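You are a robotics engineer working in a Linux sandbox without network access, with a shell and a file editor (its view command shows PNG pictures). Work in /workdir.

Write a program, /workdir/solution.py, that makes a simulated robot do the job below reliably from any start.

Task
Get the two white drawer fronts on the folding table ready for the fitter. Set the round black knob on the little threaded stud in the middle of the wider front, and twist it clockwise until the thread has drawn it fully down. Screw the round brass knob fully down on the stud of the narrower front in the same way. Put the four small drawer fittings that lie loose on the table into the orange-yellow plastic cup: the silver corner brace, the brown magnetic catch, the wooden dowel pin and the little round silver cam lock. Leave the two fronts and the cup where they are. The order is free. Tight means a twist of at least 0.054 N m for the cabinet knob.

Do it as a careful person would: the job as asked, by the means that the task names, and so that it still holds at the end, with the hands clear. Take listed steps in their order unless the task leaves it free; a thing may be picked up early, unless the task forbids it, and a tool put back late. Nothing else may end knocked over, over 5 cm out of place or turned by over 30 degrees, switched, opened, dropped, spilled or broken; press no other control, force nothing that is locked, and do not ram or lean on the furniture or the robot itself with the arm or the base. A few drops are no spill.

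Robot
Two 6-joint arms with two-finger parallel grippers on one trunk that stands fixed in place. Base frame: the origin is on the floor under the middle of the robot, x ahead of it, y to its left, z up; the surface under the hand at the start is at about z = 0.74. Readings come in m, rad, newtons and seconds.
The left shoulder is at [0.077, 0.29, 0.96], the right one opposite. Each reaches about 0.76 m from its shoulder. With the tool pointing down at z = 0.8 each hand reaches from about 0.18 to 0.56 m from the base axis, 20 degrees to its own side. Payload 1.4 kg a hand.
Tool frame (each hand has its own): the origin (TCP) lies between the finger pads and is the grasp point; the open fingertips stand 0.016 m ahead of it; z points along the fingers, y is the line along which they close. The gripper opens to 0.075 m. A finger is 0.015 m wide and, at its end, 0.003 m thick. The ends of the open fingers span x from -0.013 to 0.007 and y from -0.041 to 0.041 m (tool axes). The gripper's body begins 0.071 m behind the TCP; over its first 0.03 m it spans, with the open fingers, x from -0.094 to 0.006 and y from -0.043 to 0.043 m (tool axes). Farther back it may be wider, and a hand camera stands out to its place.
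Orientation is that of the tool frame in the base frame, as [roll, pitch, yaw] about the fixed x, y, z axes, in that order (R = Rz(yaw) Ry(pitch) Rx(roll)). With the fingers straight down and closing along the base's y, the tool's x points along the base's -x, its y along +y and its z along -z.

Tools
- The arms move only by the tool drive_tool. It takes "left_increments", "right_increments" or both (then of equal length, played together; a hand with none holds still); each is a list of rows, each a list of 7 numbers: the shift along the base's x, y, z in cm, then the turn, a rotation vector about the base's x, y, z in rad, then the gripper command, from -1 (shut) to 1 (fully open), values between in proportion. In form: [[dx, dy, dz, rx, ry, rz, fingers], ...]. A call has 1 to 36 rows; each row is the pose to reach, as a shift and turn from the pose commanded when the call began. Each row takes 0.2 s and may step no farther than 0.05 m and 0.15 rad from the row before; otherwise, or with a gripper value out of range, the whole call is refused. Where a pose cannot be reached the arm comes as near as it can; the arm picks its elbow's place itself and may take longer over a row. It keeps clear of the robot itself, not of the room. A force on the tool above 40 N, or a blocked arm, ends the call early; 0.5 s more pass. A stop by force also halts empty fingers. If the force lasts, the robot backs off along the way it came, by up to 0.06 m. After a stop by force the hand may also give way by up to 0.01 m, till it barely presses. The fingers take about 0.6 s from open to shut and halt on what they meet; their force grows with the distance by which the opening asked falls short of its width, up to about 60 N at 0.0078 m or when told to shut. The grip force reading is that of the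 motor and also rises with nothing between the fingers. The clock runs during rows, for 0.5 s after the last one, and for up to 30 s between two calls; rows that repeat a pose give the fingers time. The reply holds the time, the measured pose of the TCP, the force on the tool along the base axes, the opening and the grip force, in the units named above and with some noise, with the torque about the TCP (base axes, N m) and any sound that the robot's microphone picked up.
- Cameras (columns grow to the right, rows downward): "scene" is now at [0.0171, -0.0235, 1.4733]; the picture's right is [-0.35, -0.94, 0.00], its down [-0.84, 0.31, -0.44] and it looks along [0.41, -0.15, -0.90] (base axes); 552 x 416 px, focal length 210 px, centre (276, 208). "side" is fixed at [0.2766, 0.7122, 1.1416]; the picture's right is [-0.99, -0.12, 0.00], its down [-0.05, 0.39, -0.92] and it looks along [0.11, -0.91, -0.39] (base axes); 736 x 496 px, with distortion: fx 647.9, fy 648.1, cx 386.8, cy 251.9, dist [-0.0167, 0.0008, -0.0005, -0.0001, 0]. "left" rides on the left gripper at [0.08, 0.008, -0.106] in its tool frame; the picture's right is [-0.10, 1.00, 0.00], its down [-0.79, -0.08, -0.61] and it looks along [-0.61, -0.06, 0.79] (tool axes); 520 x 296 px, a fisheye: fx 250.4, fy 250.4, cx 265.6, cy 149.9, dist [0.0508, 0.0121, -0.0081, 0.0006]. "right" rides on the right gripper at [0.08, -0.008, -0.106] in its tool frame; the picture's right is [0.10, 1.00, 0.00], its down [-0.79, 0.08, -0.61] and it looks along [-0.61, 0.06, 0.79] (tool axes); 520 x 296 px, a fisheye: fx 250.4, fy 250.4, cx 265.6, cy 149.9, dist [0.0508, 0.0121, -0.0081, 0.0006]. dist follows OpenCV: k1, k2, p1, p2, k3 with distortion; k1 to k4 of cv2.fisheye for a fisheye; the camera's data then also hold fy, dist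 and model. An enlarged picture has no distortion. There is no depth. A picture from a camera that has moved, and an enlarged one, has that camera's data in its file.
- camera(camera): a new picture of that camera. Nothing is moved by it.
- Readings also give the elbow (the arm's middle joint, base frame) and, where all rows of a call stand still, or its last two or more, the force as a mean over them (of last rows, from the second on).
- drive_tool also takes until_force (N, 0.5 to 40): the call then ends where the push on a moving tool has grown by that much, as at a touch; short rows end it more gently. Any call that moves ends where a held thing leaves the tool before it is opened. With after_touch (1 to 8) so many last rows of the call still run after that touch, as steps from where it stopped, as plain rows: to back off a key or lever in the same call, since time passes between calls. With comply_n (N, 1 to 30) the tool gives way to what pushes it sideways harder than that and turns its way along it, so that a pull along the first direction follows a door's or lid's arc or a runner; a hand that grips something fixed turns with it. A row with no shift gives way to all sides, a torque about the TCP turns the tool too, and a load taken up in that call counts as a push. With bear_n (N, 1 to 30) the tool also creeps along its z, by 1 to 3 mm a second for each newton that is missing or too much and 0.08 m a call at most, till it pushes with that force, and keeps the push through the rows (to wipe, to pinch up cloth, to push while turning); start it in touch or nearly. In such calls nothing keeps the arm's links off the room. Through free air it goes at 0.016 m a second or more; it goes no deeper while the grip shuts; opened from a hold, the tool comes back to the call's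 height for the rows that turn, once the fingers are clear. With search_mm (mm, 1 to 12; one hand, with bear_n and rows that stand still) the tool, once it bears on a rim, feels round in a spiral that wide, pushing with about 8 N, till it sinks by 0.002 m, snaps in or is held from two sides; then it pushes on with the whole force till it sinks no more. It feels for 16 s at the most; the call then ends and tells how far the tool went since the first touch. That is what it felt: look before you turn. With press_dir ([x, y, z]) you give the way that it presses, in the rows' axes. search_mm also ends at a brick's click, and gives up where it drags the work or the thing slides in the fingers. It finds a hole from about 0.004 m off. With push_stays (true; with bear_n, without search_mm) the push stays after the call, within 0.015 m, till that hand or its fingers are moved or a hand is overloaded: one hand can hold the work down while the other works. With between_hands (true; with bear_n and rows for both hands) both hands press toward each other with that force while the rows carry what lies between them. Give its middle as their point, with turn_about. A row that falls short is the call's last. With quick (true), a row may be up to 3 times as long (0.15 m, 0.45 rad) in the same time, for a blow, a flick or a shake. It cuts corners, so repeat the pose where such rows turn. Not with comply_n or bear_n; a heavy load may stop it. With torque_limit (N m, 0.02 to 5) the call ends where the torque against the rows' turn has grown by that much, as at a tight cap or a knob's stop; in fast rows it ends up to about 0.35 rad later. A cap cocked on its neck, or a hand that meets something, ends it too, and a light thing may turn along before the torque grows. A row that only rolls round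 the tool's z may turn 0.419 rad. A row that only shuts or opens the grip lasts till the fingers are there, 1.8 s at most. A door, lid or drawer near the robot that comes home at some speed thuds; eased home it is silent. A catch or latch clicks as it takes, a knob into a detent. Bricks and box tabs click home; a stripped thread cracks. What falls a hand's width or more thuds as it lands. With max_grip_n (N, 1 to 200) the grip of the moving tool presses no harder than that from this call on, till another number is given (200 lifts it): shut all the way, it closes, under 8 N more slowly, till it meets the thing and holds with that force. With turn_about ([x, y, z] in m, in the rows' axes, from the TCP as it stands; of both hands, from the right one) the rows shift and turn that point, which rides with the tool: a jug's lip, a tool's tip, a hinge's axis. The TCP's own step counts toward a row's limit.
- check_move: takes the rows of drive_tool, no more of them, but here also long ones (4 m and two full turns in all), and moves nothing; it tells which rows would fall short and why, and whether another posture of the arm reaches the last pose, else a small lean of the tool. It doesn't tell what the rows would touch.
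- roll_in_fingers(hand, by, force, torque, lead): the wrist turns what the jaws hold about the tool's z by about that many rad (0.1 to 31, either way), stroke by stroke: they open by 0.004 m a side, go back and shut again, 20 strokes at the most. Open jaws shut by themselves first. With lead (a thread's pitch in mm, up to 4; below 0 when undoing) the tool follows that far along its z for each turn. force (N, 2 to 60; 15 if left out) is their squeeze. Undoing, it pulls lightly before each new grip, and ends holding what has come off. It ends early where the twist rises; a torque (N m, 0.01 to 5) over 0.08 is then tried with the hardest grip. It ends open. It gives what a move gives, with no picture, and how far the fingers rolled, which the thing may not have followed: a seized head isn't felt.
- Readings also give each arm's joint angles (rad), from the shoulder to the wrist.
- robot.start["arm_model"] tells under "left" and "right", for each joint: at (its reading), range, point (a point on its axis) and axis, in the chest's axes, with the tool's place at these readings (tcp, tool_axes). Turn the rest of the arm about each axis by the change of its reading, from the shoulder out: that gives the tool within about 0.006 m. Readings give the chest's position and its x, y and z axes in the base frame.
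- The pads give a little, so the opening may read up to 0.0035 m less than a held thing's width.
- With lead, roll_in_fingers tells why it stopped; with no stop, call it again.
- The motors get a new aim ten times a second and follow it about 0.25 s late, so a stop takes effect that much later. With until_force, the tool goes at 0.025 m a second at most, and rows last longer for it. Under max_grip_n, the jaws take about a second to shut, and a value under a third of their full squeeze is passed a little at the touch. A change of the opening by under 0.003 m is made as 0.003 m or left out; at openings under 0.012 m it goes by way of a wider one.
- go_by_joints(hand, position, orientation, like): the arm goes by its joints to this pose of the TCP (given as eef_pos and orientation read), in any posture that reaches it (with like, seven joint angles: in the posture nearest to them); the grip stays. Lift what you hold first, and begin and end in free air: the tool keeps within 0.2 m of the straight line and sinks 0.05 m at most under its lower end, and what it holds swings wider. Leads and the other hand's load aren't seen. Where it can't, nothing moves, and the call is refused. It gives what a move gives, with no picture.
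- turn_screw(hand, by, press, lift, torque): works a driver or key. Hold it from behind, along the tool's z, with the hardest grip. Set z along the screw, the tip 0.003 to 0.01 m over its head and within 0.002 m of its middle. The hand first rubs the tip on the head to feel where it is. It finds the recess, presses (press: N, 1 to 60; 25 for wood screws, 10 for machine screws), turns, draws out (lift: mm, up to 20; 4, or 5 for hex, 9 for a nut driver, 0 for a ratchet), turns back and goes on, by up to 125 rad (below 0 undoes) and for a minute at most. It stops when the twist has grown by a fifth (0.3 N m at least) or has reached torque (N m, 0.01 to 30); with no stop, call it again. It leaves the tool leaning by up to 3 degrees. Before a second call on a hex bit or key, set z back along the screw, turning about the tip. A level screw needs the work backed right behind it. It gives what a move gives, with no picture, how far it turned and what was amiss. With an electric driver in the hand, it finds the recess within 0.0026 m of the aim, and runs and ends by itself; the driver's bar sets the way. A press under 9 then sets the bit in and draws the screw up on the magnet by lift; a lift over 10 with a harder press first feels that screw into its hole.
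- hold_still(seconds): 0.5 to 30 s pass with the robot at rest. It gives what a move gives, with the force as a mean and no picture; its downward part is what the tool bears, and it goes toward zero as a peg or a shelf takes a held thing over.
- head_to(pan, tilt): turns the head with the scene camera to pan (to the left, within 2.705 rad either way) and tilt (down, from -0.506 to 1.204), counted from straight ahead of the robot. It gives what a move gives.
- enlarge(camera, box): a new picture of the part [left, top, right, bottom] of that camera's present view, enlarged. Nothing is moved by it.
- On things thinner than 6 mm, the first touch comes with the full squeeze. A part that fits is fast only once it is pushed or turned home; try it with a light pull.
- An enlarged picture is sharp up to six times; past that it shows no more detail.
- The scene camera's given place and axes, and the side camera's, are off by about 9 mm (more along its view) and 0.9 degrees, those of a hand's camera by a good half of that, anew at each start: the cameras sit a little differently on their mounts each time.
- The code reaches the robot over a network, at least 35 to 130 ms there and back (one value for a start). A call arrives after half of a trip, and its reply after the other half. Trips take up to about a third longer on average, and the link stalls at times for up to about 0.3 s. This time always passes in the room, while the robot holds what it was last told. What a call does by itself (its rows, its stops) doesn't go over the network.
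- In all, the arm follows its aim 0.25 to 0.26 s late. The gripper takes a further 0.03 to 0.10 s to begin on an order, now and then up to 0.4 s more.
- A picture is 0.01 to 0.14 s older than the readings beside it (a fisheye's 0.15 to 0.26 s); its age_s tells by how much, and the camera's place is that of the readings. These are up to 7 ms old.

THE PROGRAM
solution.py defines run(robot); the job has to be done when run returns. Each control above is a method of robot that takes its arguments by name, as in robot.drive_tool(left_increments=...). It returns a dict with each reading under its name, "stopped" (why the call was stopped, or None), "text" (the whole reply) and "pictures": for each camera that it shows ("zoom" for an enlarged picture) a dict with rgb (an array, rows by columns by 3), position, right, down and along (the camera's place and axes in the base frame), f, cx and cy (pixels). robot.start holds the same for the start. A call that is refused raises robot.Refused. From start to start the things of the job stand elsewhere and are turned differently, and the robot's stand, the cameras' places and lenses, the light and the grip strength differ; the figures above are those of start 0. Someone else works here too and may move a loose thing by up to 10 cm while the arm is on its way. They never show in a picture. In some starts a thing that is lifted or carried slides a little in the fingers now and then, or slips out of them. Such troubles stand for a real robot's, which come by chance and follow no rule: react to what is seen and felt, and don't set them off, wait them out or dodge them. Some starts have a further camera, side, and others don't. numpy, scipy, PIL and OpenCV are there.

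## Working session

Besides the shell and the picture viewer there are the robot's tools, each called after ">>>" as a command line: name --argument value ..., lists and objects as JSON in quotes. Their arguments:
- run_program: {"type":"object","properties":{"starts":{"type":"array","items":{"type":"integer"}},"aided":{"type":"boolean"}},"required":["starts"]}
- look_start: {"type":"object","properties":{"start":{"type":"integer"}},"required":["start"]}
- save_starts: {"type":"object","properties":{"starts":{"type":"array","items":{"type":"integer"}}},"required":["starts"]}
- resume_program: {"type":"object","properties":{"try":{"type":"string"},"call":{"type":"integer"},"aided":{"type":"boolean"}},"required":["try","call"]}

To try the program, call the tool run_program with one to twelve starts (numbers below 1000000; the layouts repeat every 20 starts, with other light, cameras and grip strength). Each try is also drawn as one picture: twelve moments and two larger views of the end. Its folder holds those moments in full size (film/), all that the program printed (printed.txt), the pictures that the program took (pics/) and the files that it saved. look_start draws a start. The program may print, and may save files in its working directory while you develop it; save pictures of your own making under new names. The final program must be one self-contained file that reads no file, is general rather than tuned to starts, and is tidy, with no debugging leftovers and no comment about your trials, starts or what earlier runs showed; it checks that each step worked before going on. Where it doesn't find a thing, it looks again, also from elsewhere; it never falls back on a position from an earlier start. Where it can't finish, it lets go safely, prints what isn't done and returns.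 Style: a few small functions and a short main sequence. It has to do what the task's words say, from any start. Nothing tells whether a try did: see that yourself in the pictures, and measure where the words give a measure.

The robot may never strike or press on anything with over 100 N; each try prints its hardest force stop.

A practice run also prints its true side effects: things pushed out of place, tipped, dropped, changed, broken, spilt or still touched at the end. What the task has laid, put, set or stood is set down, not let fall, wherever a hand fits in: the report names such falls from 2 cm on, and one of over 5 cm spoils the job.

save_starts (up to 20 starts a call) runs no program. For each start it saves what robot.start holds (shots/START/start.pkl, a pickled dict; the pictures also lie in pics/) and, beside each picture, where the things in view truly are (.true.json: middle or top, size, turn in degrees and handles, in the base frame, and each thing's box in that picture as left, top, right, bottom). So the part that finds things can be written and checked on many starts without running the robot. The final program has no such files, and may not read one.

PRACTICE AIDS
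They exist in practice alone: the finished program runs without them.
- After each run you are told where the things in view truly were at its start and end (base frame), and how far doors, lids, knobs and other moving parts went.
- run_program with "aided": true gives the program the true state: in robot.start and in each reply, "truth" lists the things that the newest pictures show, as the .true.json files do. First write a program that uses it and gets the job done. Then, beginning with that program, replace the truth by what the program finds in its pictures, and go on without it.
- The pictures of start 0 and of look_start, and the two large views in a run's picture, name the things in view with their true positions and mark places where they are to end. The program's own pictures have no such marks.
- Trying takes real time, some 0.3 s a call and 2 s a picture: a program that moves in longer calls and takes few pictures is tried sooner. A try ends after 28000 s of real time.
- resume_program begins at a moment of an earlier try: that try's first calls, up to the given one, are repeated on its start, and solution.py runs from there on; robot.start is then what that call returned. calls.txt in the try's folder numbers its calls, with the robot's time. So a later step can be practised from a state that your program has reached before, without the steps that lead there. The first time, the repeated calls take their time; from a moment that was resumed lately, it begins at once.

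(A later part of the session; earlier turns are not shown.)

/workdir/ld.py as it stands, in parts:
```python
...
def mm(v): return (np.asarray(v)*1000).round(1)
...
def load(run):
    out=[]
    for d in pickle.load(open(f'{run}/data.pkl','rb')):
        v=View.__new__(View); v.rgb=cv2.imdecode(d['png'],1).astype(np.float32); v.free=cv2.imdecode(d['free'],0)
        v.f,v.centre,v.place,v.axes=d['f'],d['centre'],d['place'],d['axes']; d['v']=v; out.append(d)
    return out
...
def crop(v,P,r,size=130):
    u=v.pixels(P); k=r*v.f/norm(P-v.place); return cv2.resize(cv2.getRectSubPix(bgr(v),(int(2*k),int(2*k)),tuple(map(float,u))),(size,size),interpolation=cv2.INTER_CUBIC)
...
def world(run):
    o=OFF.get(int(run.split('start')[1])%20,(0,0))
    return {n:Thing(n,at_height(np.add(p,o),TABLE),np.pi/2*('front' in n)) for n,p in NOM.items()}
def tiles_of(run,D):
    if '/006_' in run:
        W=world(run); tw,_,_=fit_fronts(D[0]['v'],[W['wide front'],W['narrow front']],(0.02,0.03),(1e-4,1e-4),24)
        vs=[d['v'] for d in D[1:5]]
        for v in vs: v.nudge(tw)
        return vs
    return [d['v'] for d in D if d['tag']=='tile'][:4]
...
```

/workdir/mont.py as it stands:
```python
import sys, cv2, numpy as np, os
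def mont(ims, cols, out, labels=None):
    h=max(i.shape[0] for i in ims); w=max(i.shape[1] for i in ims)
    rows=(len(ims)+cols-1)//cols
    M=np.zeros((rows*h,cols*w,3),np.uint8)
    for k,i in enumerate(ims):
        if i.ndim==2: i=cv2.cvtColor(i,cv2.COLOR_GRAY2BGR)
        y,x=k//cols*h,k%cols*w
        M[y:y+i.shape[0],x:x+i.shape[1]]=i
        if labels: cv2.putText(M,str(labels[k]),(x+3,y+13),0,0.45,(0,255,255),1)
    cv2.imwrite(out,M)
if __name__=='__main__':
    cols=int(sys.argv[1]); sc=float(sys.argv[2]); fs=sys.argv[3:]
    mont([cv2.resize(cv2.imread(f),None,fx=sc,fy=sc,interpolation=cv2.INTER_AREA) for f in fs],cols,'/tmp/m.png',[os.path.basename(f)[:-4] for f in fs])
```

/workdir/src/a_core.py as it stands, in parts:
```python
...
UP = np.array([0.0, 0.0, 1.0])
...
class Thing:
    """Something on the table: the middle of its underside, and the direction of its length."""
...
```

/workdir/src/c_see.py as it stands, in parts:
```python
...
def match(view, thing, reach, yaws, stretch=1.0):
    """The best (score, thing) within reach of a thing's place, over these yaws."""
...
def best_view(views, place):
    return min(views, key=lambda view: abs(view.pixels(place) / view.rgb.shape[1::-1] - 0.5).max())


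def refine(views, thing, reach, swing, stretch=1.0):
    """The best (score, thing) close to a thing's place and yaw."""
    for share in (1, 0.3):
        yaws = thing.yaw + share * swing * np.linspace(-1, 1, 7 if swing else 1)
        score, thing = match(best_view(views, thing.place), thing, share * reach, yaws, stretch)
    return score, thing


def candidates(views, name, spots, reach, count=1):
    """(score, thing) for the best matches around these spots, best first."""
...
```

View /workdir/runs/010_start39/film.png

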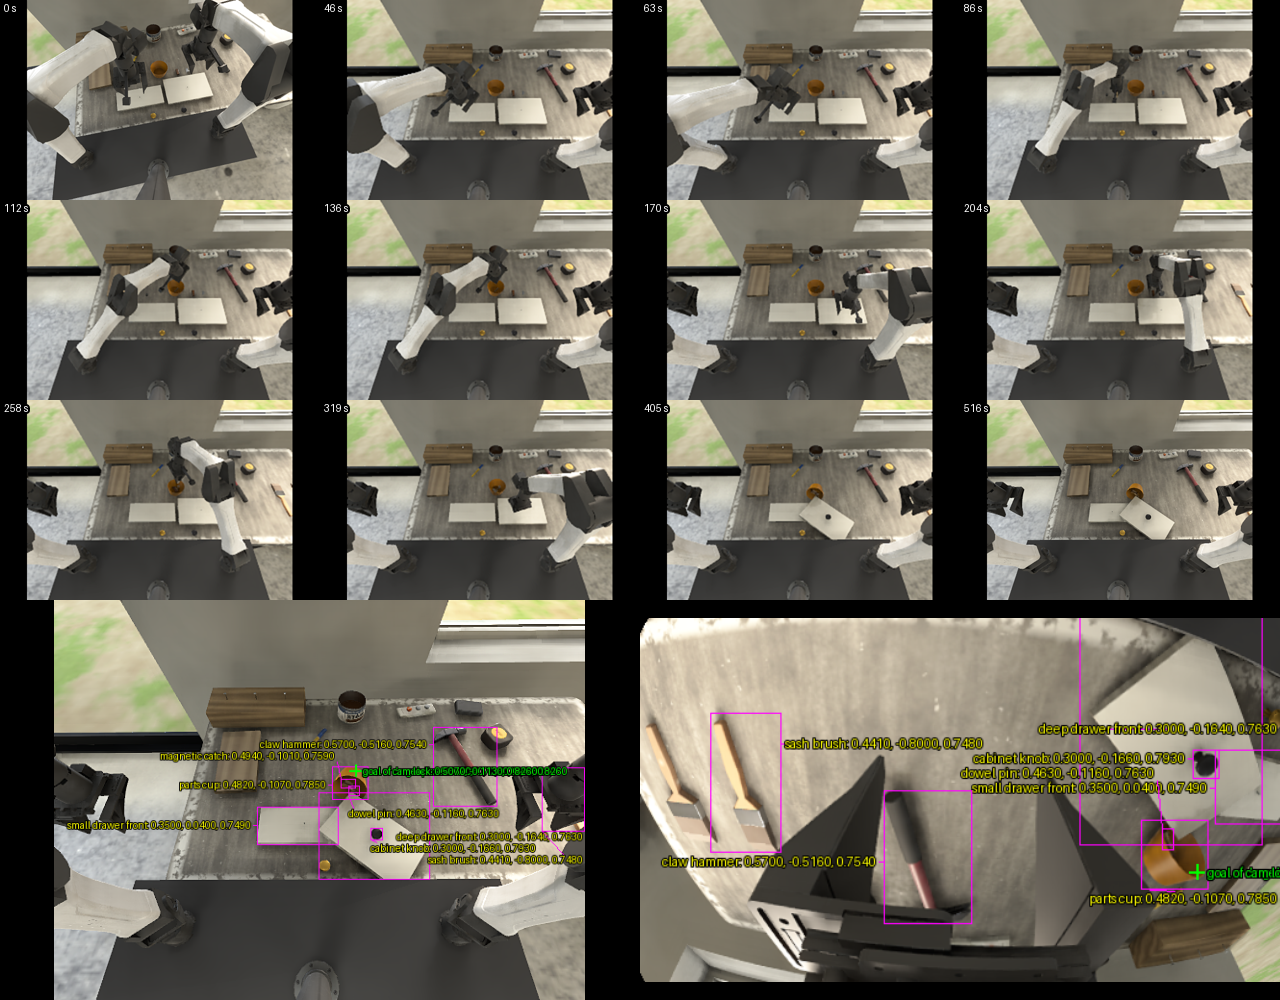

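```bash
cd /workdir; cat > t_eng.py <<'E'
import re,glob,ast,sys
import numpy as np
for f in sorted(glob.glob(sys.argv[1]+'*/dev.txt')):
    out=''
    for l in open(f):
        m=re.match(r'\s*(over|pressed|turned) # \d+ (\[.*\])$',l)
        if m:
            T=ast.literal_eval(m.group(2)); fr=[t for t in T if t[0][:4] in('deep','smal')]; k=[t for t in T if t[0]=='cabine']
            if fr and k:
                if m.group(1)=='over': f0=np.array(fr[0][1]); out+='\n  '+fr[0][0]
                out+=f" | {m.group(1)[0]} k{((np.array(k[0][1])-f0)[:2]*1000).round().astype(int)} f{((np.array(fr[0][1])-f0)[:2]*1000).round().astype(int)} t{k[0][3]} z{k[0][4]*1000-759:.0f}"
        m=re.match(r'\s*(pressed|turned|pulled) # \d+ t .*tcp \[(.*?)\] .* F \[(.*?)\]',l)
        if m: out+=f" h{float(m.group(2).split()[2])-790:.1f} F{m.group(3).split()[2]}"
        if l.startswith('  gap') or l.startswith('  final'): out+=' g'+l.split()[1+l.startswith('  final')]
        if 'TROUBLE' in l and 'knob' in l: out+=' TROUBLE'
    print(f[5:-8],out)
E
python3 t_eng.py runs/010
```

```text
010_start21 
  deep d | o k[ 1 -1] f[0 0] t0 z12 | p k[0 0] f[0 0] t0 z8 h4.7 F5.5 | t k[1 0] f[1 0] t0 z6 h1.9 F1.9 h2.8 F-5.1 g6.4 g3.9 g1.8 g0.7 TROUBLE
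010_start22 
  deep d | o k[0 0] f[0 0] t0 z13 | p k[1 0] f[1 0] t0 z8 h5.1 F4.7 | t k[1 0] f[1 0] t0 z6 h2.7 F2.5 h3.3 F-6.6 g6.7 g4.5 g2.0 g1.6
  small  | o k[-2  0] f[0 0] t0 z14 | p k[-1  0] f[-1  0] t0 z8 h6.5 F6.1 | t k[0 0] f[0 0] t0 z6 h4.3 F4.3 h6.5 F-6.8 g6.2 g3.7 g1.6 TROUBLE g1.5 g0.5
010_start23  TROUBLE
  small  | o k[ 0 -1] f[0 0] t0 z13 | p k[-1  0] f[-1  0] t0 z8 h7.2 F5.7 | t k[0 0] f[0 0] t0 z6 h4.7 F4.3 h6.0 F-6.1 g6.2 g3.8 g1.6 g0.6
010_start25 
  deep d | o k[ 0 -2] f[0 0] t0 z14 | p k[0 0] f[0 0] t0 z8 h4.3 F6.1 | t k[0 0] f[0 0] t0 z6 h1.4 F2.5 h2.4 F-7.3 g6.5 g4.3 g2.0 g1.2
  small  | o k[ 0 -1] f[0 0] t0 z14 | p k[ 1 -1] f[ 1 -1] t0 z8 h7.7 F3.1 | t k[0 0] f[0 0] t0 z6 h5.4 F-0.6 h8.8 F-6. g5.6 TROUBLE g5.4 g3.2 g1.3 g0.8
010_start26 
  deep d | o k[ 1 -1] f[0 0] t0 z13 | p k[ 0 -1] f[ 0 -1] t0 z8 h7.5 F5.4 | t k[ 0 -1] f[ 0 -1] t0 z6 h5.3 F1.5 h6.8 F-7.3 g6.7 g4.2 g2.1 g1.1
  small  | o k[0 0] f[0 0] t0 z13 | p k[0 0] f[0 0] t0 z8 h6.8 F3. | t k[0 0] f[0 0] t0 z6 h5.6 F1.5 h8.3 F-5.9 g6.0 g3.9 g1.7 g0.9
010_start27 
  deep d | o k[-2  1] f[0 0] t1 z12 | p k[-1  0] f[-1  0] t0 z8 h5.1 F6.2 | t k[-1  0] f[-1  0] t0 z6 h3.6 F3.2 h5.4 F-10.2 g6.4 g4.0 g2.2 g0.9
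  small  | o k[-1 -1] f[0 0] t0 z14 | p k[-1  0] f[-1  0] t0 z8 h4.7 F5.3 | t k[1 0] f[1 0] t0 z6 h2.9 F3. h4.3 F-4.8 g6.1 g3.7 g1.5 g0.6
010_start28 
  deep d | o k[ 1 -1] f[0 0] t0 z13 | p k[0 0] f[0 0] t0 z8 h5.4 F5.8 | t k[0 0] f[0 0] t0 z6 h2.4 F3. h2.7 F-7.1 g6.5 g4.2 g2.0 g0.8
  small  | o k[ 0 -1] f[0 0] t0 z14 | p k[0 0] f[0 0] t0 z8 h6.9 F4.4 | t k[0 0] f[0 0] t0 z6 h4.7 F2.4 h6.6 F-6. g5.9 g3.6 g1.4 g0.6
010_start32  TROUBLE
  small  | o k[ 1 -1] f[0 0] t0 z13 | p k[0 0] f[0 0] t0 z8 h2.9 F3.7 | t k[0 0] f[0 0] t0 z6 h0.3 F0.8 h1.4 F-5.1 g5.6 g3.3 g1.1 g-0.3
010_start33 
  deep d | o k[0 1] f[0 0] t0 z13 | p k[0 0] f[0 0] t0 z8 h4.7 F5.7 | t k[0 0] f[0 0] t0 z6 h3.1 F3.5 h4.3 F-4.5 g6.7 g4.4 g2.1 g1.2
  small  | o k[ 1 -2] f[0 0] t0 z14 | p k[0 0] f[0 0] t0 z8 h7.1 F4.7 | t k[0 0] f[0 0] t0 z6 h5.0 F1.7 h6.0 F-4.1 g5.8 g4.0 g1.4 g0.5
010_start34 
  deep d | o k[2 1] f[0 0] t0 z13 | p k[-1  0] f[-1  0] t0 z8 h3.9 F6.1 | t k[0 0] f[0 0] t0 z6 h1.6 F2.8 h2.4 F-6.6 g6.6 g4.4 g2.0 g1.1
  small  | o k[0 0] f[0 0] t0 z12 | p k[-1  0] f[-1  0] t0 z8 h6.6 F2.9 | t k[0 0] f[0 0] t0 z6 h4.8 F0.3 h6.2 F-5. g6.0 g3.7 g1.5 g0.5
010_start36 
  deep d | o k[1 0] f[0 0] t0 z15 | p k[-1 -1] f[-1 -1] t0 z8 h6.0 F7.1 | t k[-1 -1] f[-1 -1] t0 z6 h3.1 F3.3 h6.3 F-8.2 g6.5 g4.1 g1.7 g0.8
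  small  | o k[ 0 -1] f[0 0] t3 z10 | p k[0 0] f[-1 -1] t6 z7 h12.0 F4.1 | t k[ 0 -1] f[ 0 -1] t0 z7 h9.3 F0. h10.2 F-5.2 g6.1 g3.9 g1.4 g-0.0 g-2.0
010_start39 
  deep d | o k[-2 -3] f[0 0] t1 z12 | p k[ 0 -1] f[ 0 -1] t0 z8 h4.5 F3.7 | t k[ 0 -1] f[ 0 -1] t0 z6 h2.4 F0.5 h8.3 F-8.2 TROUBLE
```

```bash
cd /workdir; for s in 22 25; do grep -B9 'TROUBLE brass' runs/010_start$s/dev.txt | cut -c1-230; done; grep -h -e stroke -e STOP -e 'to turn' runs/010_start22/dev.txt | cut -c1-130;  grep -h surprise runs/010*/dev.txt | awk '{print $2}' | sort -n | tail -12 | tr '\n' ' '; grep -h ^mount runs/0{09,10}*/dev.txt | tr '\n' ' '; for s in 21 23 32 27; do grep -m1 -B4 'TROUBLE.*fingertips' runs/010_start$s/dev.txt | cut -c1-200; done; ls runs/010_start21/pics | head -20
```

```text
   round brass knob [-0.2 -0.2 -0.2] [0.1 1. ] 0.85
  gap 3.7 foot [399.5 156.6 762.8] front [399.3 150.9 740.2] 90.5 # 367 [('small ', [0.401, 0.142, 0.749], 90.0, 0, 0.74), ('cabine', [0.401, 0.142, 0.777], 81.0, 0, 0.763)]
  to turn 5.603042067598526 5.603042067598526
  stroke 3.56 # 374 t 683.6 tcp [400.  157.2 790.2] z [ 0.8 -0.9] j6 -1.566 F [ 2.3 -3.   0.4] T [0.01 0.11 0.06] w 0.0307 21.7
   surprise 0.2
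   learn [-1.5 -0.   0. ] [-0.1  0.1  0.2] rest [-1.5 -0.1  0. ] [-0.1  0.1  0.2]
   spot brass knob 0.88 [-0.2  6.7] 0.0
   round brass knob [ 0.6  1.2 -2.2] [0.3 0.7] 0.85
  gap 1.6 foot [401.8 159.2 760.8] front [401.7 151.2 740.1] 90.0 # 381 [('small ', [0.404, 0.145, 0.749], 89.0, 0, 0.74), ('cabine', [0.404, 0.145, 0.775], -122.0, 0, 0.761)]
TROUBLE brass knob the knob is not on its stud 381
  turned # 296 [('small ', [0.4, 0.14, 0.749], 90.0, 0, 0.74), ('cabine', [0.4, 0.14, 0.78], -77.0, 0, 0.765)]
  turned # 296 t 531.9 tcp [398.3 138.9 795.4] z [ 2.1 -0.6] j6 -1.614 F [ 3.1 -2.4 -0.6] T [-0.04  0.04  0.05] w 0.0304 21.4
  pull 3.4
  pulled # 297 t 533.1 tcp [385.9 146.5 798.8] z [-0.7  0.9] j6 -1.614 F [ 0.9 -1.6 -6. ] T [-0.04 -0.11 -0.01] w 0.0304 21.4
   surprise 0.8
   learn [ 6.9 -0.  -0. ] [-0.  -0.4 -0.5] rest [ 6.7 -0.  -0.1] [-0.  -0.4 -0.5]
   spot brass knob 0.91 [0.4 8.6] 0.0
   round brass knob [-0.4 -1.   1.5] [ 0.2 -0. ] 0.88
  gap 5.6 foot [388.3 147.1 764.5] front [388.3 139.5 739.9] 90.3 # 304 [('small ', [0.39, 0.146, 0.749], 91.0, 0, 0.74), ('cabine', [0.39, 0.146, 0.78], -77.0, 0, 0.765)]
TROUBLE brass knob the knob is not on its stud 304
  to turn 9.168126515295329 9.596261591803307
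  stroke 3.56 # 226 t 411.2 tcp [ 411.7 -149.5  790.7] z [ 0.8 -1.4] j6 1.616 F [4.4 0.6 0.8] T [-0.13  0.14  0.07] w 0.0304 21.8
  to turn 6.040247057659428 6.082376793408979
  stroke 3.56 # 242 t 454.3 tcp [ 411.7 -149.2  787.6] z [ 1.  -1.1] j6 1.611 F [ 2.3 -0.2  0.6] T [-0.13  0.13  0.09] w 0.0307 21
  to turn 2.524416441884512 2.524416441884512
   # 257 drive_tool STOP stopped in row 25 (right hand): the torque grew by the amount asked; the commanded pose is now the measur
  stroke 1.90 # 257 t 489.8 tcp [ 414.4 -147.8  789. ] z [ 0.2 -1. ] j6 0.059 F [1.1 0.3 0.5] T [-0.08  0.02 -0.07] w 0.0307 21.7
  to turn 9.16129729997347 9.16129729997347
  stroke 3.56 # 360 t 647.1 tcp [396.9 153.1 792.3] z [ 0.8 -1. ] j6 -1.559 F [ 2.9 -2.3  1.6] T [0.05 0.16 0.03] w 0.0302 21.3
  to turn 5.603042067598526 5.603042067598526
  stroke 3.56 # 374 t 683.6 tcp [400.  157.2 790.2] z [ 0.8 -0.9] j6 -1.566 F [ 2.3 -3.   0.4] T [0.01 0.11 0.06] w 0.0307 21.7
  to turn 2.042924093110413 2.042924093110413
  stroke 1.87 # 421 t 788.0 tcp [402.9 155.8 787.6] z [-0.1 -0.7] j6 0.016 F [-3.   2.5  2.1] T [-0.08  0.01  0.14] w 0.0304 21.5
7.6 7.7 8.3 8.5 9.0 9.2 10.5 10.9 10.9 11.0 11.7 20.6 mount left [-7.5  1.5  3.2] mount right [ 4.7  2.  -5.6] mount left [-1.1  0.  -0.9] mount right [ 0.2 -1.3 -3.5] mount left [0.4 2.7 3.4] mount right [ 3.1  1.2 -7.6] mount right [ 4.5 -0.2  5.7] mount left [ 1.7 -1.8  0.7] mount right [-0.7  3.6 -3.5] mount left [-0.6  2.3  4.9] mount right [-4.4 -6.4  0.6] mount left [ 1.7 -1.1  0.4] mount left [ 6.1  0.9 -9.3] mount right [-3.  -1.9  4.9] mount left [ 1.4 -3.1  9.1] mount right [-1.8 -0.3  0.2] mount left [-3.4 -3.4 -1.5] mount right [-1.  -3.1  3.3] mount left [ 2.6  1.8 -1.9] mount right [ 5.2 -1.2 -8.5] mount left [1.8 3.9 0.3] mount left [-6.4 -2.5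  3.6] mount right [-2.   2.1  8.6] mount right [ 7.5  2.4 -6. ] mount left [ 1.1 -4.1  0.2] mount right [ 2.7  1.9 -7.8] mount left [-7.2 -2.1 10.2] mount left [ 2.3 -0.7  3.4] mount right [-2.7  2.  -0.9]   found brace [(0.64, 577.0, -160.0, 740.0, 1.2, False), (0.49, 388.0, 60.0, 759.0, 86.8, True), (0.39, 824.0, 121.0, 740.0, 136.0, True)]
== dowel 8 101 5.2
   surprise 3.8
   learn [-15.4  -2.8  -9.5] [ 0.3 -3.  -3.2] rest [-0.1  0.2 -0.1] [-0.  -0.1 -0.1]
TROUBLE dowel the fingertips do not stand out 15
   # 77 [('parts ', [0.56, -0.01, 0.77], 0.0, 0, 0.74), ('dowel ', [0.567, -0.013, 0.749], -30.0, 1, 0.743), ('cam lo', [0.582, -0.02, 0.762], -19.0, 24, 0.753)]
== catch 80 438 147.5
   surprise 3.5
   learn [-6.3 -8.5 -3.6] [-1.8 -2.7  3.2] rest [-0.  -0.1 -0.1] [-0. -0.  0.]
TROUBLE catch the fingertips do not stand out 88
   # 82 [('parts ', [0.663, 0.037, 0.77], 1.0, 0, 0.74), ('dowel ', [0.659, 0.029, 0.748], 51.0, 90, 0.744), ('cam lo', [0.686, 0.026, 0.77], -17.0, 22, 0.761)]
== catch 85 454 151.5
   surprise 7.5
   learn [34.5 -1.8 -8.4] [-1.6  4.9  1.6] rest [0.3 0.3 0.1] [-0.1  0.1  0. ]
TROUBLE catch the fingertips are not where they should be 93
  found brace [(0.68, 549.0, -303.0, 740.0, 0.0, False), (0.49, 482.0, -131.0, 759.0, -4.0, True), (0.4, 499.0, -558.0, 740.0, 16.0, True)]
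== dowel 8 98 7.8
   surprise 1.4
   learn [11.5 -5.2  0.4] [-0.6  2.1 -1.4] rest [0.1 0.1 0. ] [-0.  0. -0.]
TROUBLE dowel the fingertips do not stand out 15
000_left.json
000_left.png
000_right.json
000_right.png
000_scene.json
000_scene.png
000_side.json
000_side.png
005_zoom.json
005_zoom.png
006_zoom.json
006_zoom.png
008_zoom.json
008_zoom.png
009_zoom.json
009_zoom.png
010_zoom.json
010_zoom.png
015_zoom.json
015_zoom.png
```

```bash
cd /workdir; python3 mont.py 4 0.6 runs/010_start21/pics/015_zoom.png runs/010_start23/pics/088_zoom.png runs/010_start32/pics/093_zoom.png runs/010_start27/pics/015_zoom.png runs/010_start22/pics/015_zoom.png runs/010_start26/pics/015_zoom.png runs/010_start36/pics/015_zoom.png runs/010_start34/pics/015_zoom.png; cat runs/010_start21/pics/015_zoom.json
```

```text
{"position": [0.2929, 0.2353, 0.9988], "right": [0.3917, 0.9201, 0.012], "down": [0.5691, -0.2525, 0.7825], "along": [0.723, -0.2997, -0.6225], "f": 270.7, "cx": 271.2, "cy": 316.3, "age_s": 0.164}[ WARN:0@0.044] global loadsave.cpp:275 findDecoder imread_('runs/010_start32/pics/093_zoom.png'): can't open/read file: check file path/integrity
Traceback (most recent call last):
  File "/workdir/mont.py", line 14, in <module>
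    mont([cv2.resize(cv2.imread(f),None,fx=sc,fy=sc,interpolation=cv2.INTER_AREA) for f in fs],cols,'/tmp/m.png',[os.path.basename(f)[:-4] for f in fs])
          ~~~~~~~~~~^^^^^^^^^^^^^^^^^^^^^^^^^^^^^^^^^^^^^^^^^^^^^^^^^^^^^^^^^^^^^
cv2.error: OpenCV(4.12.0) /io/opencv/modules/imgproc/src/resize.cpp:4208: error: (-215:Assertion failed) !ssize.empty() in function 'resize'
```

View /tmp/m.png

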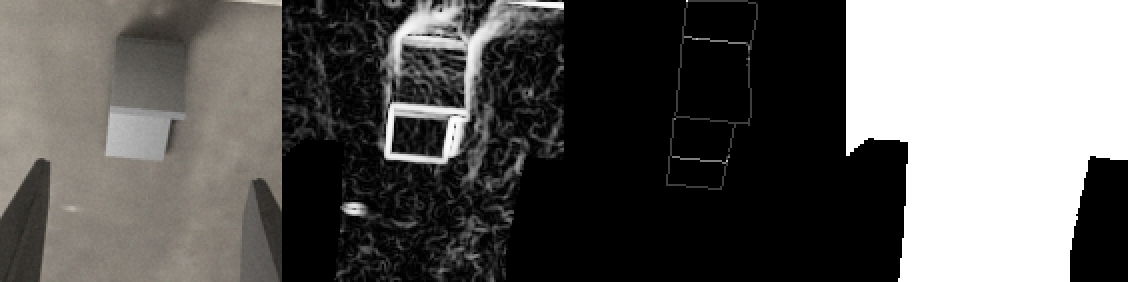

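```bash
cd /workdir; cat > t_a.py <<'E'
from ld import *
import json
ims=[];lab=[]
for run in sorted(glob.glob('runs/010*')):
    k=0
    for f in sorted(glob.glob(run+'/pics/*zoom.json')):
        j=json.load(open(f))
        if 700<j['f']<900 and abs(j['position'][2]-.92)<.012 and j['position'][2]<1.2:
            im=cv2.imread(f[:-4]+'png')
            if k<2 : ims.append(cv2.resize(im,None,fx=.4,fy=.4,interpolation=cv2.INTER_AREA)); lab.append(run[-2:]+' '+os.path.basename(f)[:3]); k+=1
mont(ims,6,'/tmp/m.png',lab); print(len(ims))
E
python3 t_a.py
```

```text
24
```

View /tmp/m.png

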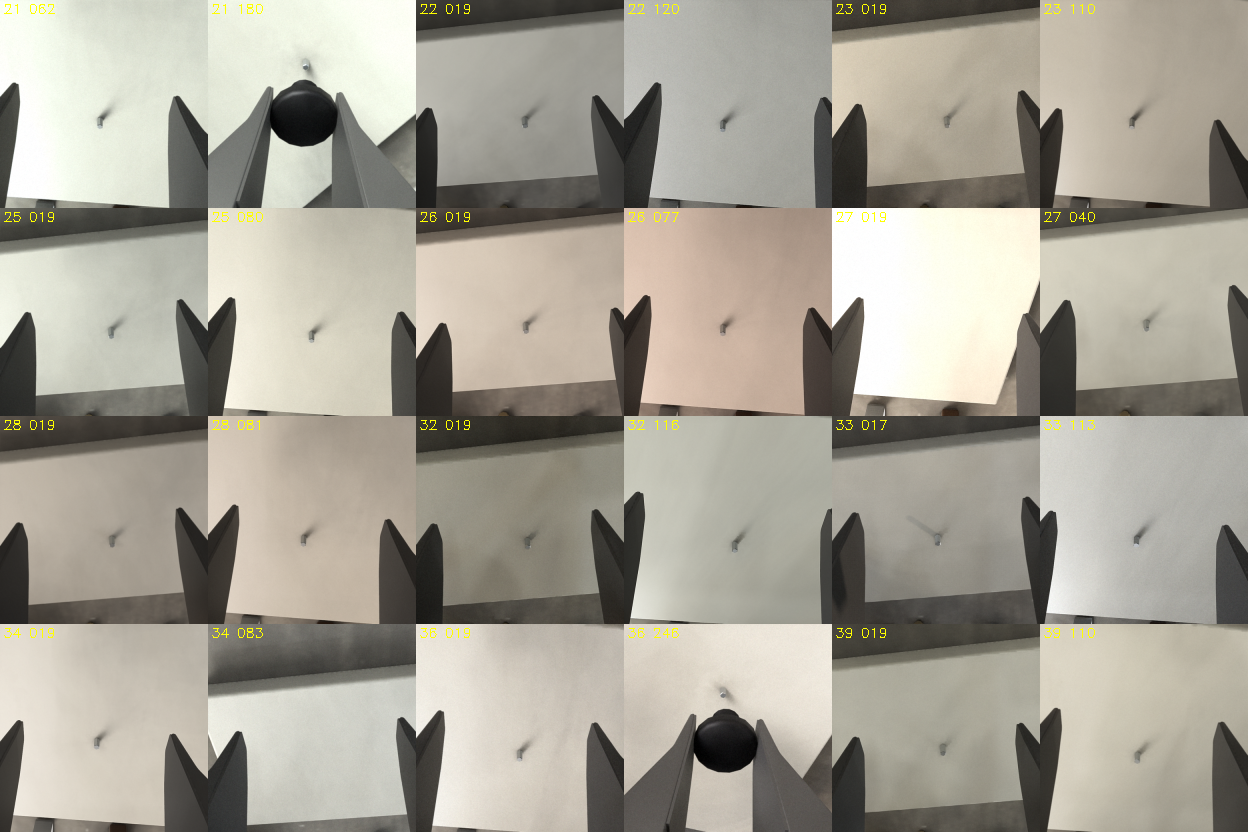

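```bash
cd /workdir; for s in 26 28; do grep -B7 'TROUBLE cam' runs/010_start$s/dev.txt | grep -v -e surprise -e 'found [bdc][laoru][atwp]' | cut -c1-200; done; echo; grep -A16 '== dowel' runs/010_start27/dev.txt | grep -v -e surprise -e learn -e found | cut -c1-200 | head -50; grep -B9 'TROUBLE dowel the hand' runs/010_start27/dev.txt | cut -c1-200 | head -24
```

```text
  found cam lock [(0.47, 686.0, 149.0, 740.0, 52.0, True), (0.46, 813.0, 181.0, 740.0, 112.0, False), (0.43, 859.0, -208.0, 740.0, 94.0, False)]
  found cam lock [(0.63, 544.0, 181.0, 740.0, 6.0, True), (0.62, 543.0, 182.0, 740.0, 0.0, True), (0.28, 525.0, 19.0, 740.0, 60.0, False)]
  found cam lock [(0.68, 546.0, 184.0, 740.0, -12.0, True), (0.57, 694.0, 134.0, 740.0, 148.0, False), (0.54, 697.0, 135.0, 740.0, 120.0, False)]
== cam lock 374 2144 708.7
  grasp left [687.4 135.6 756.1] z [35.6 -9.3] y [14.5 55.4  0. ] 41.0
   spot cam lock 0.44 [-4.6 19.9] 214.0
   spot cam lock 0.32 [-17.2   8.2] 280.0
TROUBLE cam lock the cam lock is not where it was 382
--
   learn [-0.9  0.8 -0.2] [0.5 0.  0.3] rest [-0.4  0.8 -0.5] [0.2 0.  0.2]
   learn [-3.1 -0.4 -1.6] [ 0.1 -0.  -0.3] rest [-2.  -0.4 -0.6] [ 0.1  0.  -0.2]
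   learn [ 0.5 -0.6  0.4] [ 0.1 -0.2 -0. ] rest [ 0.4 -0.5  0.3] [ 0.  -0.1 -0. ]
  found cam lock [(0.56, 854.0, -200.0, 740.0, 26.0, False), (0.53, 839.0, -45.0, 740.0, 82.0, False), (0.51, 812.0, 166.0, 740.0, 106.0, False)]
== cam lock 411 2351 789.1
TROUBLE cam lock out of reach 411
--
   learn [-0.4  0.5 -0.6] [0.4 0.  0.3] rest [-0.2  0.6 -0.7] [0.2 0.  0.2]
   learn [-2.8 -0.5 -1.6] [ 0.1  0.  -0.3] rest [-1.8 -0.5 -0.6] [ 0.1  0.  -0.2]
   learn [ 0.5 -0.1  0.2] [-0.  -0.2 -0.1] rest [ 0.4 -0.1  0.1] [-0.  -0.2 -0.1]
  found cam lock [(0.56, 842.0, -53.0, 740.0, 106.0, False), (0.54, 857.0, -202.0, 740.0, 22.0, False), (0.51, 811.0, 157.0, 740.0, 80.0, False)]
== cam lock 439 2518 851.6
TROUBLE cam lock out of reach 439
--
   learn [-0.4  0.1 -0.4] [0.5 0.1 0.2] rest [-0.2  0.4 -0.5] [0.2 0.1 0.1]
   learn [-3.1 -0.2 -2.1] [ 0.1 -0.  -0.4] rest [-2.  -0.3 -0.8] [ 0.1  0.  -0.3]
   learn [ 0.4 -0.8  0.1] [ 0.  -0.2 -0. ] rest [ 0.3 -0.6  0.1] [ 0.  -0.1  0. ]
  found cam lock [(0.54, 843.0, -54.0, 740.0, 102.0, False), (0.49, 812.0, 166.0, 740.0, 74.0, False), (0.48, 685.0, 148.0, 740.0, 28.0, True)]
== cam lock 467 2686 913.7
TROUBLE cam lock out of reach 467
  found cam lock [(0.48, 742.0, -350.0, 740.0, 126.0, False), (0.48, 545.0, 170.0, 740.0, 0.0, False), (0.42, 650.0, -174.0, 740.0, 86.0, False)]
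  found cam lock [(0.53, 852.0, -219.0, 740.0, 62.0, False), (0.48, 546.0, 170.0, 740.0, 0.0, False), (0.45, 893.0, -247.0, 740.0, 14.0, False)]
== cam lock 372 2202 736.2
TROUBLE cam lock out of reach 372

== dowel 8 98 7.8
TROUBLE dowel the fingertips do not stand out 15
fronts [(0.78, 411.7, -333.9, 740.0, 89.4), (0.91, 411.1, 38.6, 740.0, 90.0)]
== cam lock 25 224 52.0
mount left [-3.4 -3.4 -1.5]
--
== dowel 380 2227 742.8
  grasp right [534.6   7.2 757. ] z [24.2  1. ] y [-2.4 57.2  0. ] 35.5
   spot dowel 0.86 [ 7.9 -0.4] 0.8
   spot dowel 0.83 [ 3.1 -1.3] -0.4
  down 1.0 4.7 # 394 t 775.0 tcp [543.8   5.5 761.7] z [23.8  0.8] j6 0.515 F [-5.8 -4.1  3.4] T [ 0.09 -0.02  0.01] w 0.035 0.0
  touch 4.7 lean 25.0 off [-4.3 -0.4 -0.2]
  down 1.0 0.8 # 397 t 779.4 tcp [540.9   5.9 762.5] z [24.4  1.2] j6 0.515 F [-0.6 -0.8 -0.7] T [ 0.03 -0.08  0.01] w 0.0353 0.1
  gripped # 399 t 783.3 tcp [540.6   6.  762.6] z [24.6  1.2] j6 0.513 F [ 1.4 -0.3 -0.3] T [ 0.01 -0.01  0.02] w 0.0081 33.0
   spot cup 0.81 [ 5.  -1.2] 0.0
   round cup [-0.9 -1.   2.9] [ 1.8 -1.6] 0.74
  release lean 16.0 low 8.0 cup [ 575.1 -113.6  742.9] [ 569.6 -112.8  740. ] room 17.9
  in cup [-0.9 -1.  64. ] # 404 t 796.7 tcp [ 571.2 -115.7  835.7] z [14.4  5.5] j6 0.002 F [7.6 3.3 2.1] T [-0.05  0.03 -0.05] w 0.0081 33.3
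  in cup [-1.2  0.3 34.5] # 405 t 798.6 tcp [ 570.9 -114.3  806.1] z [14.   5.2] j6 -0.002 F [-4.9 -1.5  0.7] T [-0.02  0.08 -0.01] w 0.0081 33.8
  in cup [ 2.8  1.2 27.1] # 406 t 800.3 tcp [ 574.9 -113.5  798.8] z [15.9  5.6] j6 0.007 F [6.8 3.1 7.3] T [-0.05  0.24  0.05] w 0.0081 33.9
  in cup [ 6.1  1.3 24.9] # 407 t 802.5 tcp [ 578.2 -113.3  796.6] z [16.7  6.1] j6 -0.002 F [-11.8  -4.7  12.1] T [-0.06  0.14 -0.1 ] w 0.0081 33.4
TROUBLE dowel the hand does not get into the cup 407
  down 1.0 0.6 # 412 t 813.1 tcp [541.    4.2 762.3] z [24.4  1. ] j6 0.518 F [-2.9 -2.   0.2] T [-0.01  0.07 -0.06] w 0.0081 33.7
--
== dowel 423 2517 827.5
  grasp right [537.1   8.5 757. ] z [24.2  0.7] y [-1.6 57.3  0. ] 23.5
   spot dowel 0.82 [ 7.4 -0.5] 2.8
   spot dowel 0.79 [ 2.8 -0.9] 1.6
  down 1.0 4.9 # 452 t 902.5 tcp [546.1   6.4 762. ] z [23.9  0.2] j6 0.527 F [-7.3 -3.9  2.8] T [-0.01 -0.04 -0.06] w 0.0239 0.0
  touch 4.9 lean 25.0 off [-5.1 -0.3 -0.5]
  down 1.0 1.5 # 455 t 907.0 tcp [541.5   5.8 763.5] z [24.3  0.8] j6 0.529 F [ 7.5  4.4 -0.4] T [-0.06  0.02 -0.01] w 0.0239 0.1
--
== dowel 480 2866 950.2
  grasp right [536.5   5.6 757. ] z [24.2  0.5] y [-1.2 57.3  0. ] 23.5
   spot dowel 0.82 [ 8.9 -0.1] 1.2
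   spot dowel 0.82 [ 2.5 -2.2] 1.2
  down 1.0 4.3 # 509 t 1022.8 tcp [547.9   3.4 761.3] z [24.   0.4] j6 0.527 F [0.4 0.8 4.6] T [ 0.02  0.13 -0.03] w 0.0232 0.1
  touch 4.3 lean 25.0 off [-5.1 -0.8 -0.1]
  down 1.0 0.4 # 512 t 1027.4 tcp [543.2   3.2 761.7] z [24.5  0.6] j6 0.538 F [3.8 2.  0.9] T [-0.03  0.07  0.07] w 0.0232 0.4
--
== dowel 539 3199 1075.8
  grasp right [540.6   7.3 757. ] z [24.2  1.7] y [-4.  57.2  0. ] 23.5
   spot dowel 0.84 [7.7 1. ] 1.2
   spot dowel 0.86 [ 3.2 -2. ] -0.0
  down 1.0 5.0 # 568 t 1151.5 tcp [551.1   7.8 762. ] z [24.   1.7] j6 0.485 F [0.6 1.2 3.1] T [-0.02  0.06  0.04] w 0.0229 0.1
  touch 5.0 lean 25.0 off [-5.9 -1.9 -0.4]
  down 1.0 0.9 # 571 t 1156.0 tcp [545.    5.6 762.9] z [24.3  1.8] j6 0.485 F [ 2.4  1.4 -0.7] T [-0.04  0.03  0.04] w 0.0232 0.1
  down 1.0 0.8 # 397 t 779.4 tcp [540.9   5.9 762.5] z [24.4  1.2] j6 0.515 F [-0.6 -0.8 -0.7] T [ 0.03 -0.08  0.01] w 0.0353 0.1
  gripped # 399 t 783.3 tcp [540.6   6.  762.6] z [24.6  1.2] j6 0.513 F [ 1.4 -0.3 -0.3] T [ 0.01 -0.01  0.02] w 0.0081 33.0
   spot cup 0.81 [ 5.  -1.2] 0.0
   round cup [-0.9 -1.   2.9] [ 1.8 -1.6] 0.74
  release lean 16.0 low 8.0 cup [ 575.1 -113.6  742.9] [ 569.6 -112.8  740. ] room 17.9
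  in cup [-0.9 -1.  64. ] # 404 t 796.7 tcp [ 571.2 -115.7  835.7] z [14.4  5.5] j6 0.002 F [7.6 3.3 2.1] T [-0.05  0.03 -0.05] w 0.0081 33.3
  in cup [-1.2  0.3 34.5] # 405 t 798.6 tcp [ 570.9 -114.3  806.1] z [14.   5.2] j6 -0.002 F [-4.9 -1.5  0.7] T [-0.02  0.08 -0.01] w 0.0081 33.8
  in cup [ 2.8  1.2 27.1] # 406 t 800.3 tcp [ 574.9 -113.5  798.8] z [15.9  5.6] j6 0.007 F [6.8 3.1 7.3] T [-0.05  0.24  0.05] w 0.0081 33.9
  in cup [ 6.1  1.3 24.9] # 407 t 802.5 tcp [ 578.2 -113.3  796.6] z [16.7  6.1] j6 -0.002 F [-11.8  -4.7  12.1] T [-0.06  0.14 -0.1 ] w 0.0081 33.4
TROUBLE dowel the hand does not get into the cup 407
--
  down 1.0 1.5 # 455 t 907.0 tcp [541.5   5.8 763.5] z [24.3  0.8] j6 0.529 F [ 7.5  4.4 -0.4] T [-0.06  0.02 -0.01] w 0.0239 0.1
  gripped # 457 t 910.5 tcp [541.2   6.3 765.7] z [24.6  1. ] j6 0.525 F [5.6 3.7 0.4] T [-0.01  0.05 -0.01] w 0.0081 25.5
   spot cup 0.75 [ 6.  -2.3] 0.0
   round cup [-0.2  0.2  3.4] [ 3.2 -2.7] 0.74
  release lean 20.0 low 8.0 cup [575.8 -83.3 743.5] [567.7 -83.9 740. ] room 14.8
  in cup [-1.2 -0.4 66.9] # 462 t 922.0 tcp [570.8 -85.3 837.6] z [17.4  7.5] j6 0.003 F [14.1  6.7 -0.3] T [ 0.    0.09 -0.05] w 0.0081 25.5
  in cup [ 0.5  0.3 36.2] # 463 t 923.9 tcp [572.5 -84.6 806.9] z [18.2  7.7] j6 -0.007 F [-4.9 -1.4  1. ] T [-0.01  0.05 -0.05] w 0.0081 25.9
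  in cup [ 5.9  2.9 32.1] # 464 t 925.8 tcp [578.  -82.  802.8] z [19.7  8.2] j6 0.005 F [-0.2 -0.7  7.4] T [-0.06  0.2   0.07] w 0.0081 25.5
  in cup [13.5  7.3 22.9] # 465 t 927.7 tcp [585.6 -77.6 793.6] z [21.4  9. ] j6 0.0 F [-3.1 -1.6 11.3] T [-0.08  0.25 -0.02] w 0.0081 25.9
TROUBLE dowel the hand does not get into the cup 465
--
  down 4.0 0.1 # 513 t 1029.1 tcp [542.7   2.9 761.4] z [24.3  0.5] j6 0.538 F [-4.6 -4.2  1.6] T [ 0.01 -0.01  0.01] w 0.0232 0.0
  gripped # 515 t 1032.4 tcp [541.2   2.8 761.7] z [23.7  0.3] j6 0.539 F [-2.6 -2.2  1.5] T [-0.01  0.01  0.05] w 0.0081 34.7
```

```bash
cd /workdir; grep -v -e surprise -e learn -e found runs/010_start36/dev.txt | awk '/== dowel/{p=1} /^fronts/{p=0} p' | cut -c1-200 | head -50; grep -h 'touch ' runs/010*/dev.txt | awk '{print $2"@"$4}' | tr '\n' ' '
```

```text
== dowel 8 91 7.2
mount right [ 2.7  1.9 -7.8]
mount left [-7.2 -2.1 10.2]
  grasp right [471.6  -3.7 757.1] z [19.6  0. ] y [ 0.  57.3  0. ] 35.5
   spot dowel 0.79 [13.2  3. ] -1.2
   spot dowel 0.72 [4.3 0.4] -0.0
  down 1.0 11.2 # 59 t 114.2 tcp [488.9   0.1 768.3] z [19.6  0.3] j6 0.497 F [-2.1 -1.4  6.1] T [ 0.08 -0.03 -0.04] w 0.0348 0.0
TROUBLE dowel the fingertips do not get down beside it 60
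== dowel 470 2453 814.0
  grasp right [471.5  -3.3 757.1] z [19.6  0. ] y [ 0.  57.3  0. ] 35.5
   spot dowel 0.78 [ 9.7 -0.4] -1.2
   spot dowel 0.8 [-1.2 -0.5] -1.2
  down 1.0 2.4 # 480 t 832.1 tcp [478.6  -2.3 759.4] z [19.5  0.2] j6 0.51 F [-7.2 -6.2  3.3] T [ 0.09 -0.09  0.1 ] w 0.0351 0.1
  touch 2.4 lean 20.0 off [-1.8 -1.2  0.2]
  gripped # 482 t 835.9 tcp [479.7  -2.7 759.3] z [19.5  0.3] j6 0.513 F [-4.3 -2.6  1.8] T [ 0.05 -0.08  0.02] w 0.0081 32.6
   spot cup 0.71 [8.1 5.8] 0.0
   round cup [ 6.1  0.7 -2.9] [ 3.4 -6.5] 0.86
  release lean 16.0 low 8.0 cup [ 525.  -113.8  737.5] [ 505.2 -123.2  740. ] room 17.2
  in cup [ 0.5  0.2 70.1] # 487 t 850.3 tcp [ 522.3 -114.9  834.3] z [14.9  6. ] j6 -0.084 F [-4.4 -1.9  1.6] T [-0.03  0.04  0.02] w 0.0081 32.9
  in cup [ 2.2  0.7 41.9] # 488 t 852.0 tcp [ 524.  -114.5  806.2] z [15.4  6.1] j6 -0.079 F [-0.1 -0.6  1.5] T [-0.08  0.03 -0.01] w 0.0081 33.3
  in cup [ 2.6  1.9 36.8] # 489 t 853.8 tcp [ 524.3 -113.2  801. ] z [15.7  6.3] j6 -0.079 F [-1.4 -0.3 10.5] T [-0.09  0.09  0.01] w 0.0081 32.8
TROUBLE dowel the hand does not get into the cup 489
  down 1.0 0.0 # 494 t 864.0 tcp [478.   -4.4 759.5] z [19.7 -0.1] j6 0.51 F [-8.1 -5.4  3. ] T [-0.06  0.01 -0.07] w 0.0081 33.1
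  down 4.0 0.2 # 495 t 865.6 tcp [479.7  -3.2 759.6] z [20.   0.3] j6 0.513 F [0.9 0.7 3.3] T [-0.03 -0.02  0.02] w 0.0081 32.2
== dowel 505 2674 876.2
  grasp right [471.6  -3.7 757.1] z [19.6  0. ] y [ 0.  57.3  0. ] 35.5
   spot dowel 0.82 [11.4  3.4] 0.0
   spot dowel 0.74 [4.2 0.8] 0.0
  down 1.0 10.5 # 531 t 935.5 tcp [487.5   0.4 767.6] z [19.6  0. ] j6 0.51 F [-6.8 -5.5  5.5] T [ 0.14 -0.13 -0.01] w 0.035 0.0
TROUBLE dowel the fingertips do not get down beside it 532
== dowel 542 2863 947.4
  grasp right [470.2  -2.3 757.1] z [19.6  0.4] y [-1.2 57.3  0. ] 35.5
   spot dowel 0.83 [11.4  3.7] -0.4
   spot dowel 0.73 [3.6 0.3] -0.4
  down 1.0 10.2 # 586 t 1042.6 tcp [485.9   2.8 767.3] z [20.   0.4] j6 0.482 F [-6.4 -4.4  4.6] T [ 0.13 -0.03 -0.02] w 0.035 0.0
TROUBLE dowel the fingertips do not get down beside it 587
== dowel 597 3110 1054.2
  grasp right [471.1  -2.9 757.1] z [19.6  0.8] y [-2.4 57.2  0. ] 35.5
   spot dowel 0.8 [12.   3.1] -0.4
   spot dowel 0.74 [4.9 0.6] -0.4
  down 1.0 10.7 # 625 t 1120.8 tcp [485.2   0.4 767.7] z [19.2  0.6] j6 0.459 F [0.7 1.1 6.1] T [0.16 0.01 0.04] w 0.0348 0.0
TROUBLE dowel the fingertips do not get down beside it 626
END ['dowel'] 3264
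3.3@30.0 2.7@20.0 3.9@5.0 0.3@0.0 2.5@15.0 1.9@5.0 2.5@15.0 2.2@10.0 3.6@15.0 4.4@15.0 3.6@5.0 3.1@10.0 2.1@10.0 1.5@10.0 0.9@5.0 -0.1@15.0 2.4@5.0 2.5@0.0 4.7@25.0 4.9@25.0 4.3@25.0 5.0@25.0 2.0@15.0 3.3@15.0 2.5@10.0 1.5@10.0 3.4@35.0 3.4@30.0 3.4@30.0 1.8@25.0 2.2@20.0 1.8@15.0 0.9@25.0 7.9@40.0 4.1@20.0 3.7@15.0 0.2@25.0 2.8@10.0 5.1@5.0 4.4@0.0 2.4@20.0 2.0@10.0 1.3@5.0 3.9@0.0 3.4@0.0 
```

```bash
cd /workdir
cat > t_a.py <<'E'
from ld import *
ims=[];lab=[]
for run in sorted(glob.glob('runs/010*')):
    D=load(run); W=world(run); vs=tiles_of(run,D); c=W['cam lock']
    fr=[t for t in candidates(vs,'brass knob',[W['brass knob'].place],0.03)]
    off=fr[0][1].place-W['brass knob'].place
    v=best_view(vs,c.place); s,t=refine([v],Thing('cam lock',c.place+off),0.012,np.radians(60))
    ims.append(crop(v,c.place+off+UP*.006,0.03,200)); lab.append(run[-2:]+' %.2f'%s+str(mm(t.place-c.place-off)[:2].round()))
for run in ('runs/010_start27','runs/010_start36'):
  for d in load(run):
    if d['tag']=='cup':
        v=d['v']; ims.append(crop(v,world(run)['cup'].place+UP*.04,0.09,200)); lab.append(run[-2:]+' '+str(d['meta']['n']))
mont(ims,6,'/tmp/m.png',lab); print(len(ims))
E
python3 t_a.py; grep -h -m1 'found cam' runs/010*/dev.txt | cut -c1-180; grep -h 'round cup' runs/010*/dev.txt | cut -c14-60 | paste - - - 
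```

```text
23
  found cam lock [(0.77, 572.0, 220.0, 740.0, 0.0, False), (0.5, 550.0, -157.0, 740.0, 88.0, True), (0.37, 557.0, -160.0, 740.0, 100.0, True)]
  found cam lock [(0.55, 527.0, 192.0, 740.0, 0.0, False), (0.41, 515.0, -184.0, 740.0, 82.0, True), (0.36, 735.0, -320.0, 740.0, 126.0, True)]
  found cam lock [(0.7, 540.0, 172.0, 740.0, 0.0, False), (0.49, 516.0, -203.0, 740.0, 94.0, True), (0.38, 791.0, -446.0, 740.0, 100.0, True)]
  found cam lock [(0.5, 529.0, 178.0, 740.0, 0.0, False), (0.47, 515.0, -202.0, 740.0, 86.0, True), (0.41, 508.0, -130.0, 740.0, 86.0, True)]
  found cam lock [(0.44, 525.0, -127.0, 740.0, 88.0, False), (0.43, 542.0, 182.0, 740.0, 0.0, True), (0.4, 747.0, -338.0, 740.0, 120.0, True)]
  found cam lock [(0.8, 540.0, 77.0, 740.0, 0.0, False), (0.39, 522.0, -230.0, 740.0, 94.0, True), (0.37, 530.0, -302.0, 740.0, 82.0, True)]
  found cam lock [(0.47, 544.0, 172.0, 740.0, 0.0, False), (0.43, 521.0, -136.0, 740.0, 88.0, True), (0.37, 689.0, 141.0, 740.0, 58.0, True)]
  found cam lock [(0.74, 636.0, 235.0, 740.0, 6.0, False), (0.43, 906.0, -378.0, 740.0, 106.0, True), (0.38, 655.0, -144.0, 740.0, -2.0, True)]
  found cam lock [(0.82, 580.0, 127.0, 740.0, 0.0, False), (0.42, 562.0, -250.0, 740.0, 88.0, True), (0.41, 562.0, -250.0, 740.0, 88.0, True)]
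  found cam lock [(0.62, 603.0, 84.0, 740.0, -6.0, False), (0.46, 584.0, -224.0, 740.0, 100.0, True), (0.38, 748.0, 56.0, 740.0, 46.0, True)]
  found cam lock [(0.82, 478.0, 67.0, 740.0, 0.0, False), (0.43, 119.0, -388.0, 740.0, -26.0, True), (0.4, 462.0, -313.0, 740.0, 80.0, True)]
  found cam lock [(0.84, 482.0, 90.0, 740.0, 0.0, False), (0.42, 128.0, -360.0, 740.0, -26.0, True), (0.39, 743.0, -528.0, 740.0, 106.0, True)]
[-3.  -4.   4.9] [-0.6  0.4] 0.77	[-5.5 -1.9  5.1] [-0.3  0.6] 0.78	[-0.3 -0.   2.3] [1.5 0.3] 0.7
[-0.7 -1.   1.6] [1.3 0.4] 0.72	[-4.7 -3.   5.4] [-1.3  0.8] 0.79	[-3.1 -3.8  6.2] [-0.5  0.8] 0.8
[-2.6  1.3  2.8] [0.9 0.6] 0.72	[-1.3  1.2  2.6] [0.8 0.2] 0.75	[-2.8  1.3  4.3] [1.  0.5] 0.75
[-4.6 -3.4  6.3] [-1.   0.6] 0.8	[-4.2 -3.8  7.3] [-0.5  1.2] 0.78	[-3.   2.6  4.8] [ 0.8 -0.2] 0.77
[-0.9  0.4  3.9] [1.  0.1] 0.72	[-2.7 -1.2  4.5] [-1.3  1.8] 0.81	[-3.7 -1.9  4.7] [-1.7  1.3] 0.82
[-0.5 -0.1  1.5] [ 0.2 -0.3] 0.92	[3.  0.3 3.8] [ 6.  -7.5] 0.63	[ 2.2 -0.3  1.7] [ 4.8 -3.2] 0.72
[-0.9 -1.   2.9] [ 1.8 -1.6] 0.74	[-0.2  0.2  3.4] [ 3.2 -2.7] 0.74	[-3.9 -2.1  5.8] [0.1 2.4] 0.82
[-3.9 -1.6  5.8] [-0.9  2.3] 0.82	[-0.9 -0.4  2.3] [ 1.  -0.1] 0.76	[-2.3 -3.7  5.9] [-1.1  0.3] 0.79
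[-4.4 -3.6  5.5] [-0.6  0.6] 0.79	[-0.7 -0.6  1.9] [ 0.8 -0.9] 0.79	[-4.5 -1.7  3.9] [ 0.2 -0.3] 0.93
[-4.6  4.5  4.9] [0.1 0.3] 0.76	[-7.1  1.1  6. ] [-0.2  0.7] 0.88	[-0.7 -1.   1.8] [-0.5  0.1] 0.69
[-1.5 -1.6  2.8] [-0.3  0.3] 0.77	[-2.8 -0.3  3.1] [-0.  -0.2] 0.93	[-3.8 -1.9  5.8] [-0.4  0.5] 0.76
[-4.6 -3.1  5.4] [-0.5  0.5] 0.88	[-4.7 -3.6  6.5] [-0.7  0.6] 0.84	[-2.8  3.9  2.6] [-1.5 -1.3] 0.94
[-4.2  1.9  5. ] [0.2 0.1] 0.92	[ 2.  -1.3  2.9] [ 2.1 -3.6] 0.81	[ 3.6 -2.   3.3] [ 3.3 -5.8] 0.78
[ 6.1  0.7 -2.9] [ 3.4 -6.5] 0.86	[-3.4  0.7  4. ] [-0.  1.] 0.76	[-2.6  0.5  3.6] [-0.   0.6] 0.73
[-0.9 -0.9  3.8] [0.3 0.5] 0.87	[ 1.3 -0.1  1.7] [ 0.3 -1.7] 0.84	
```

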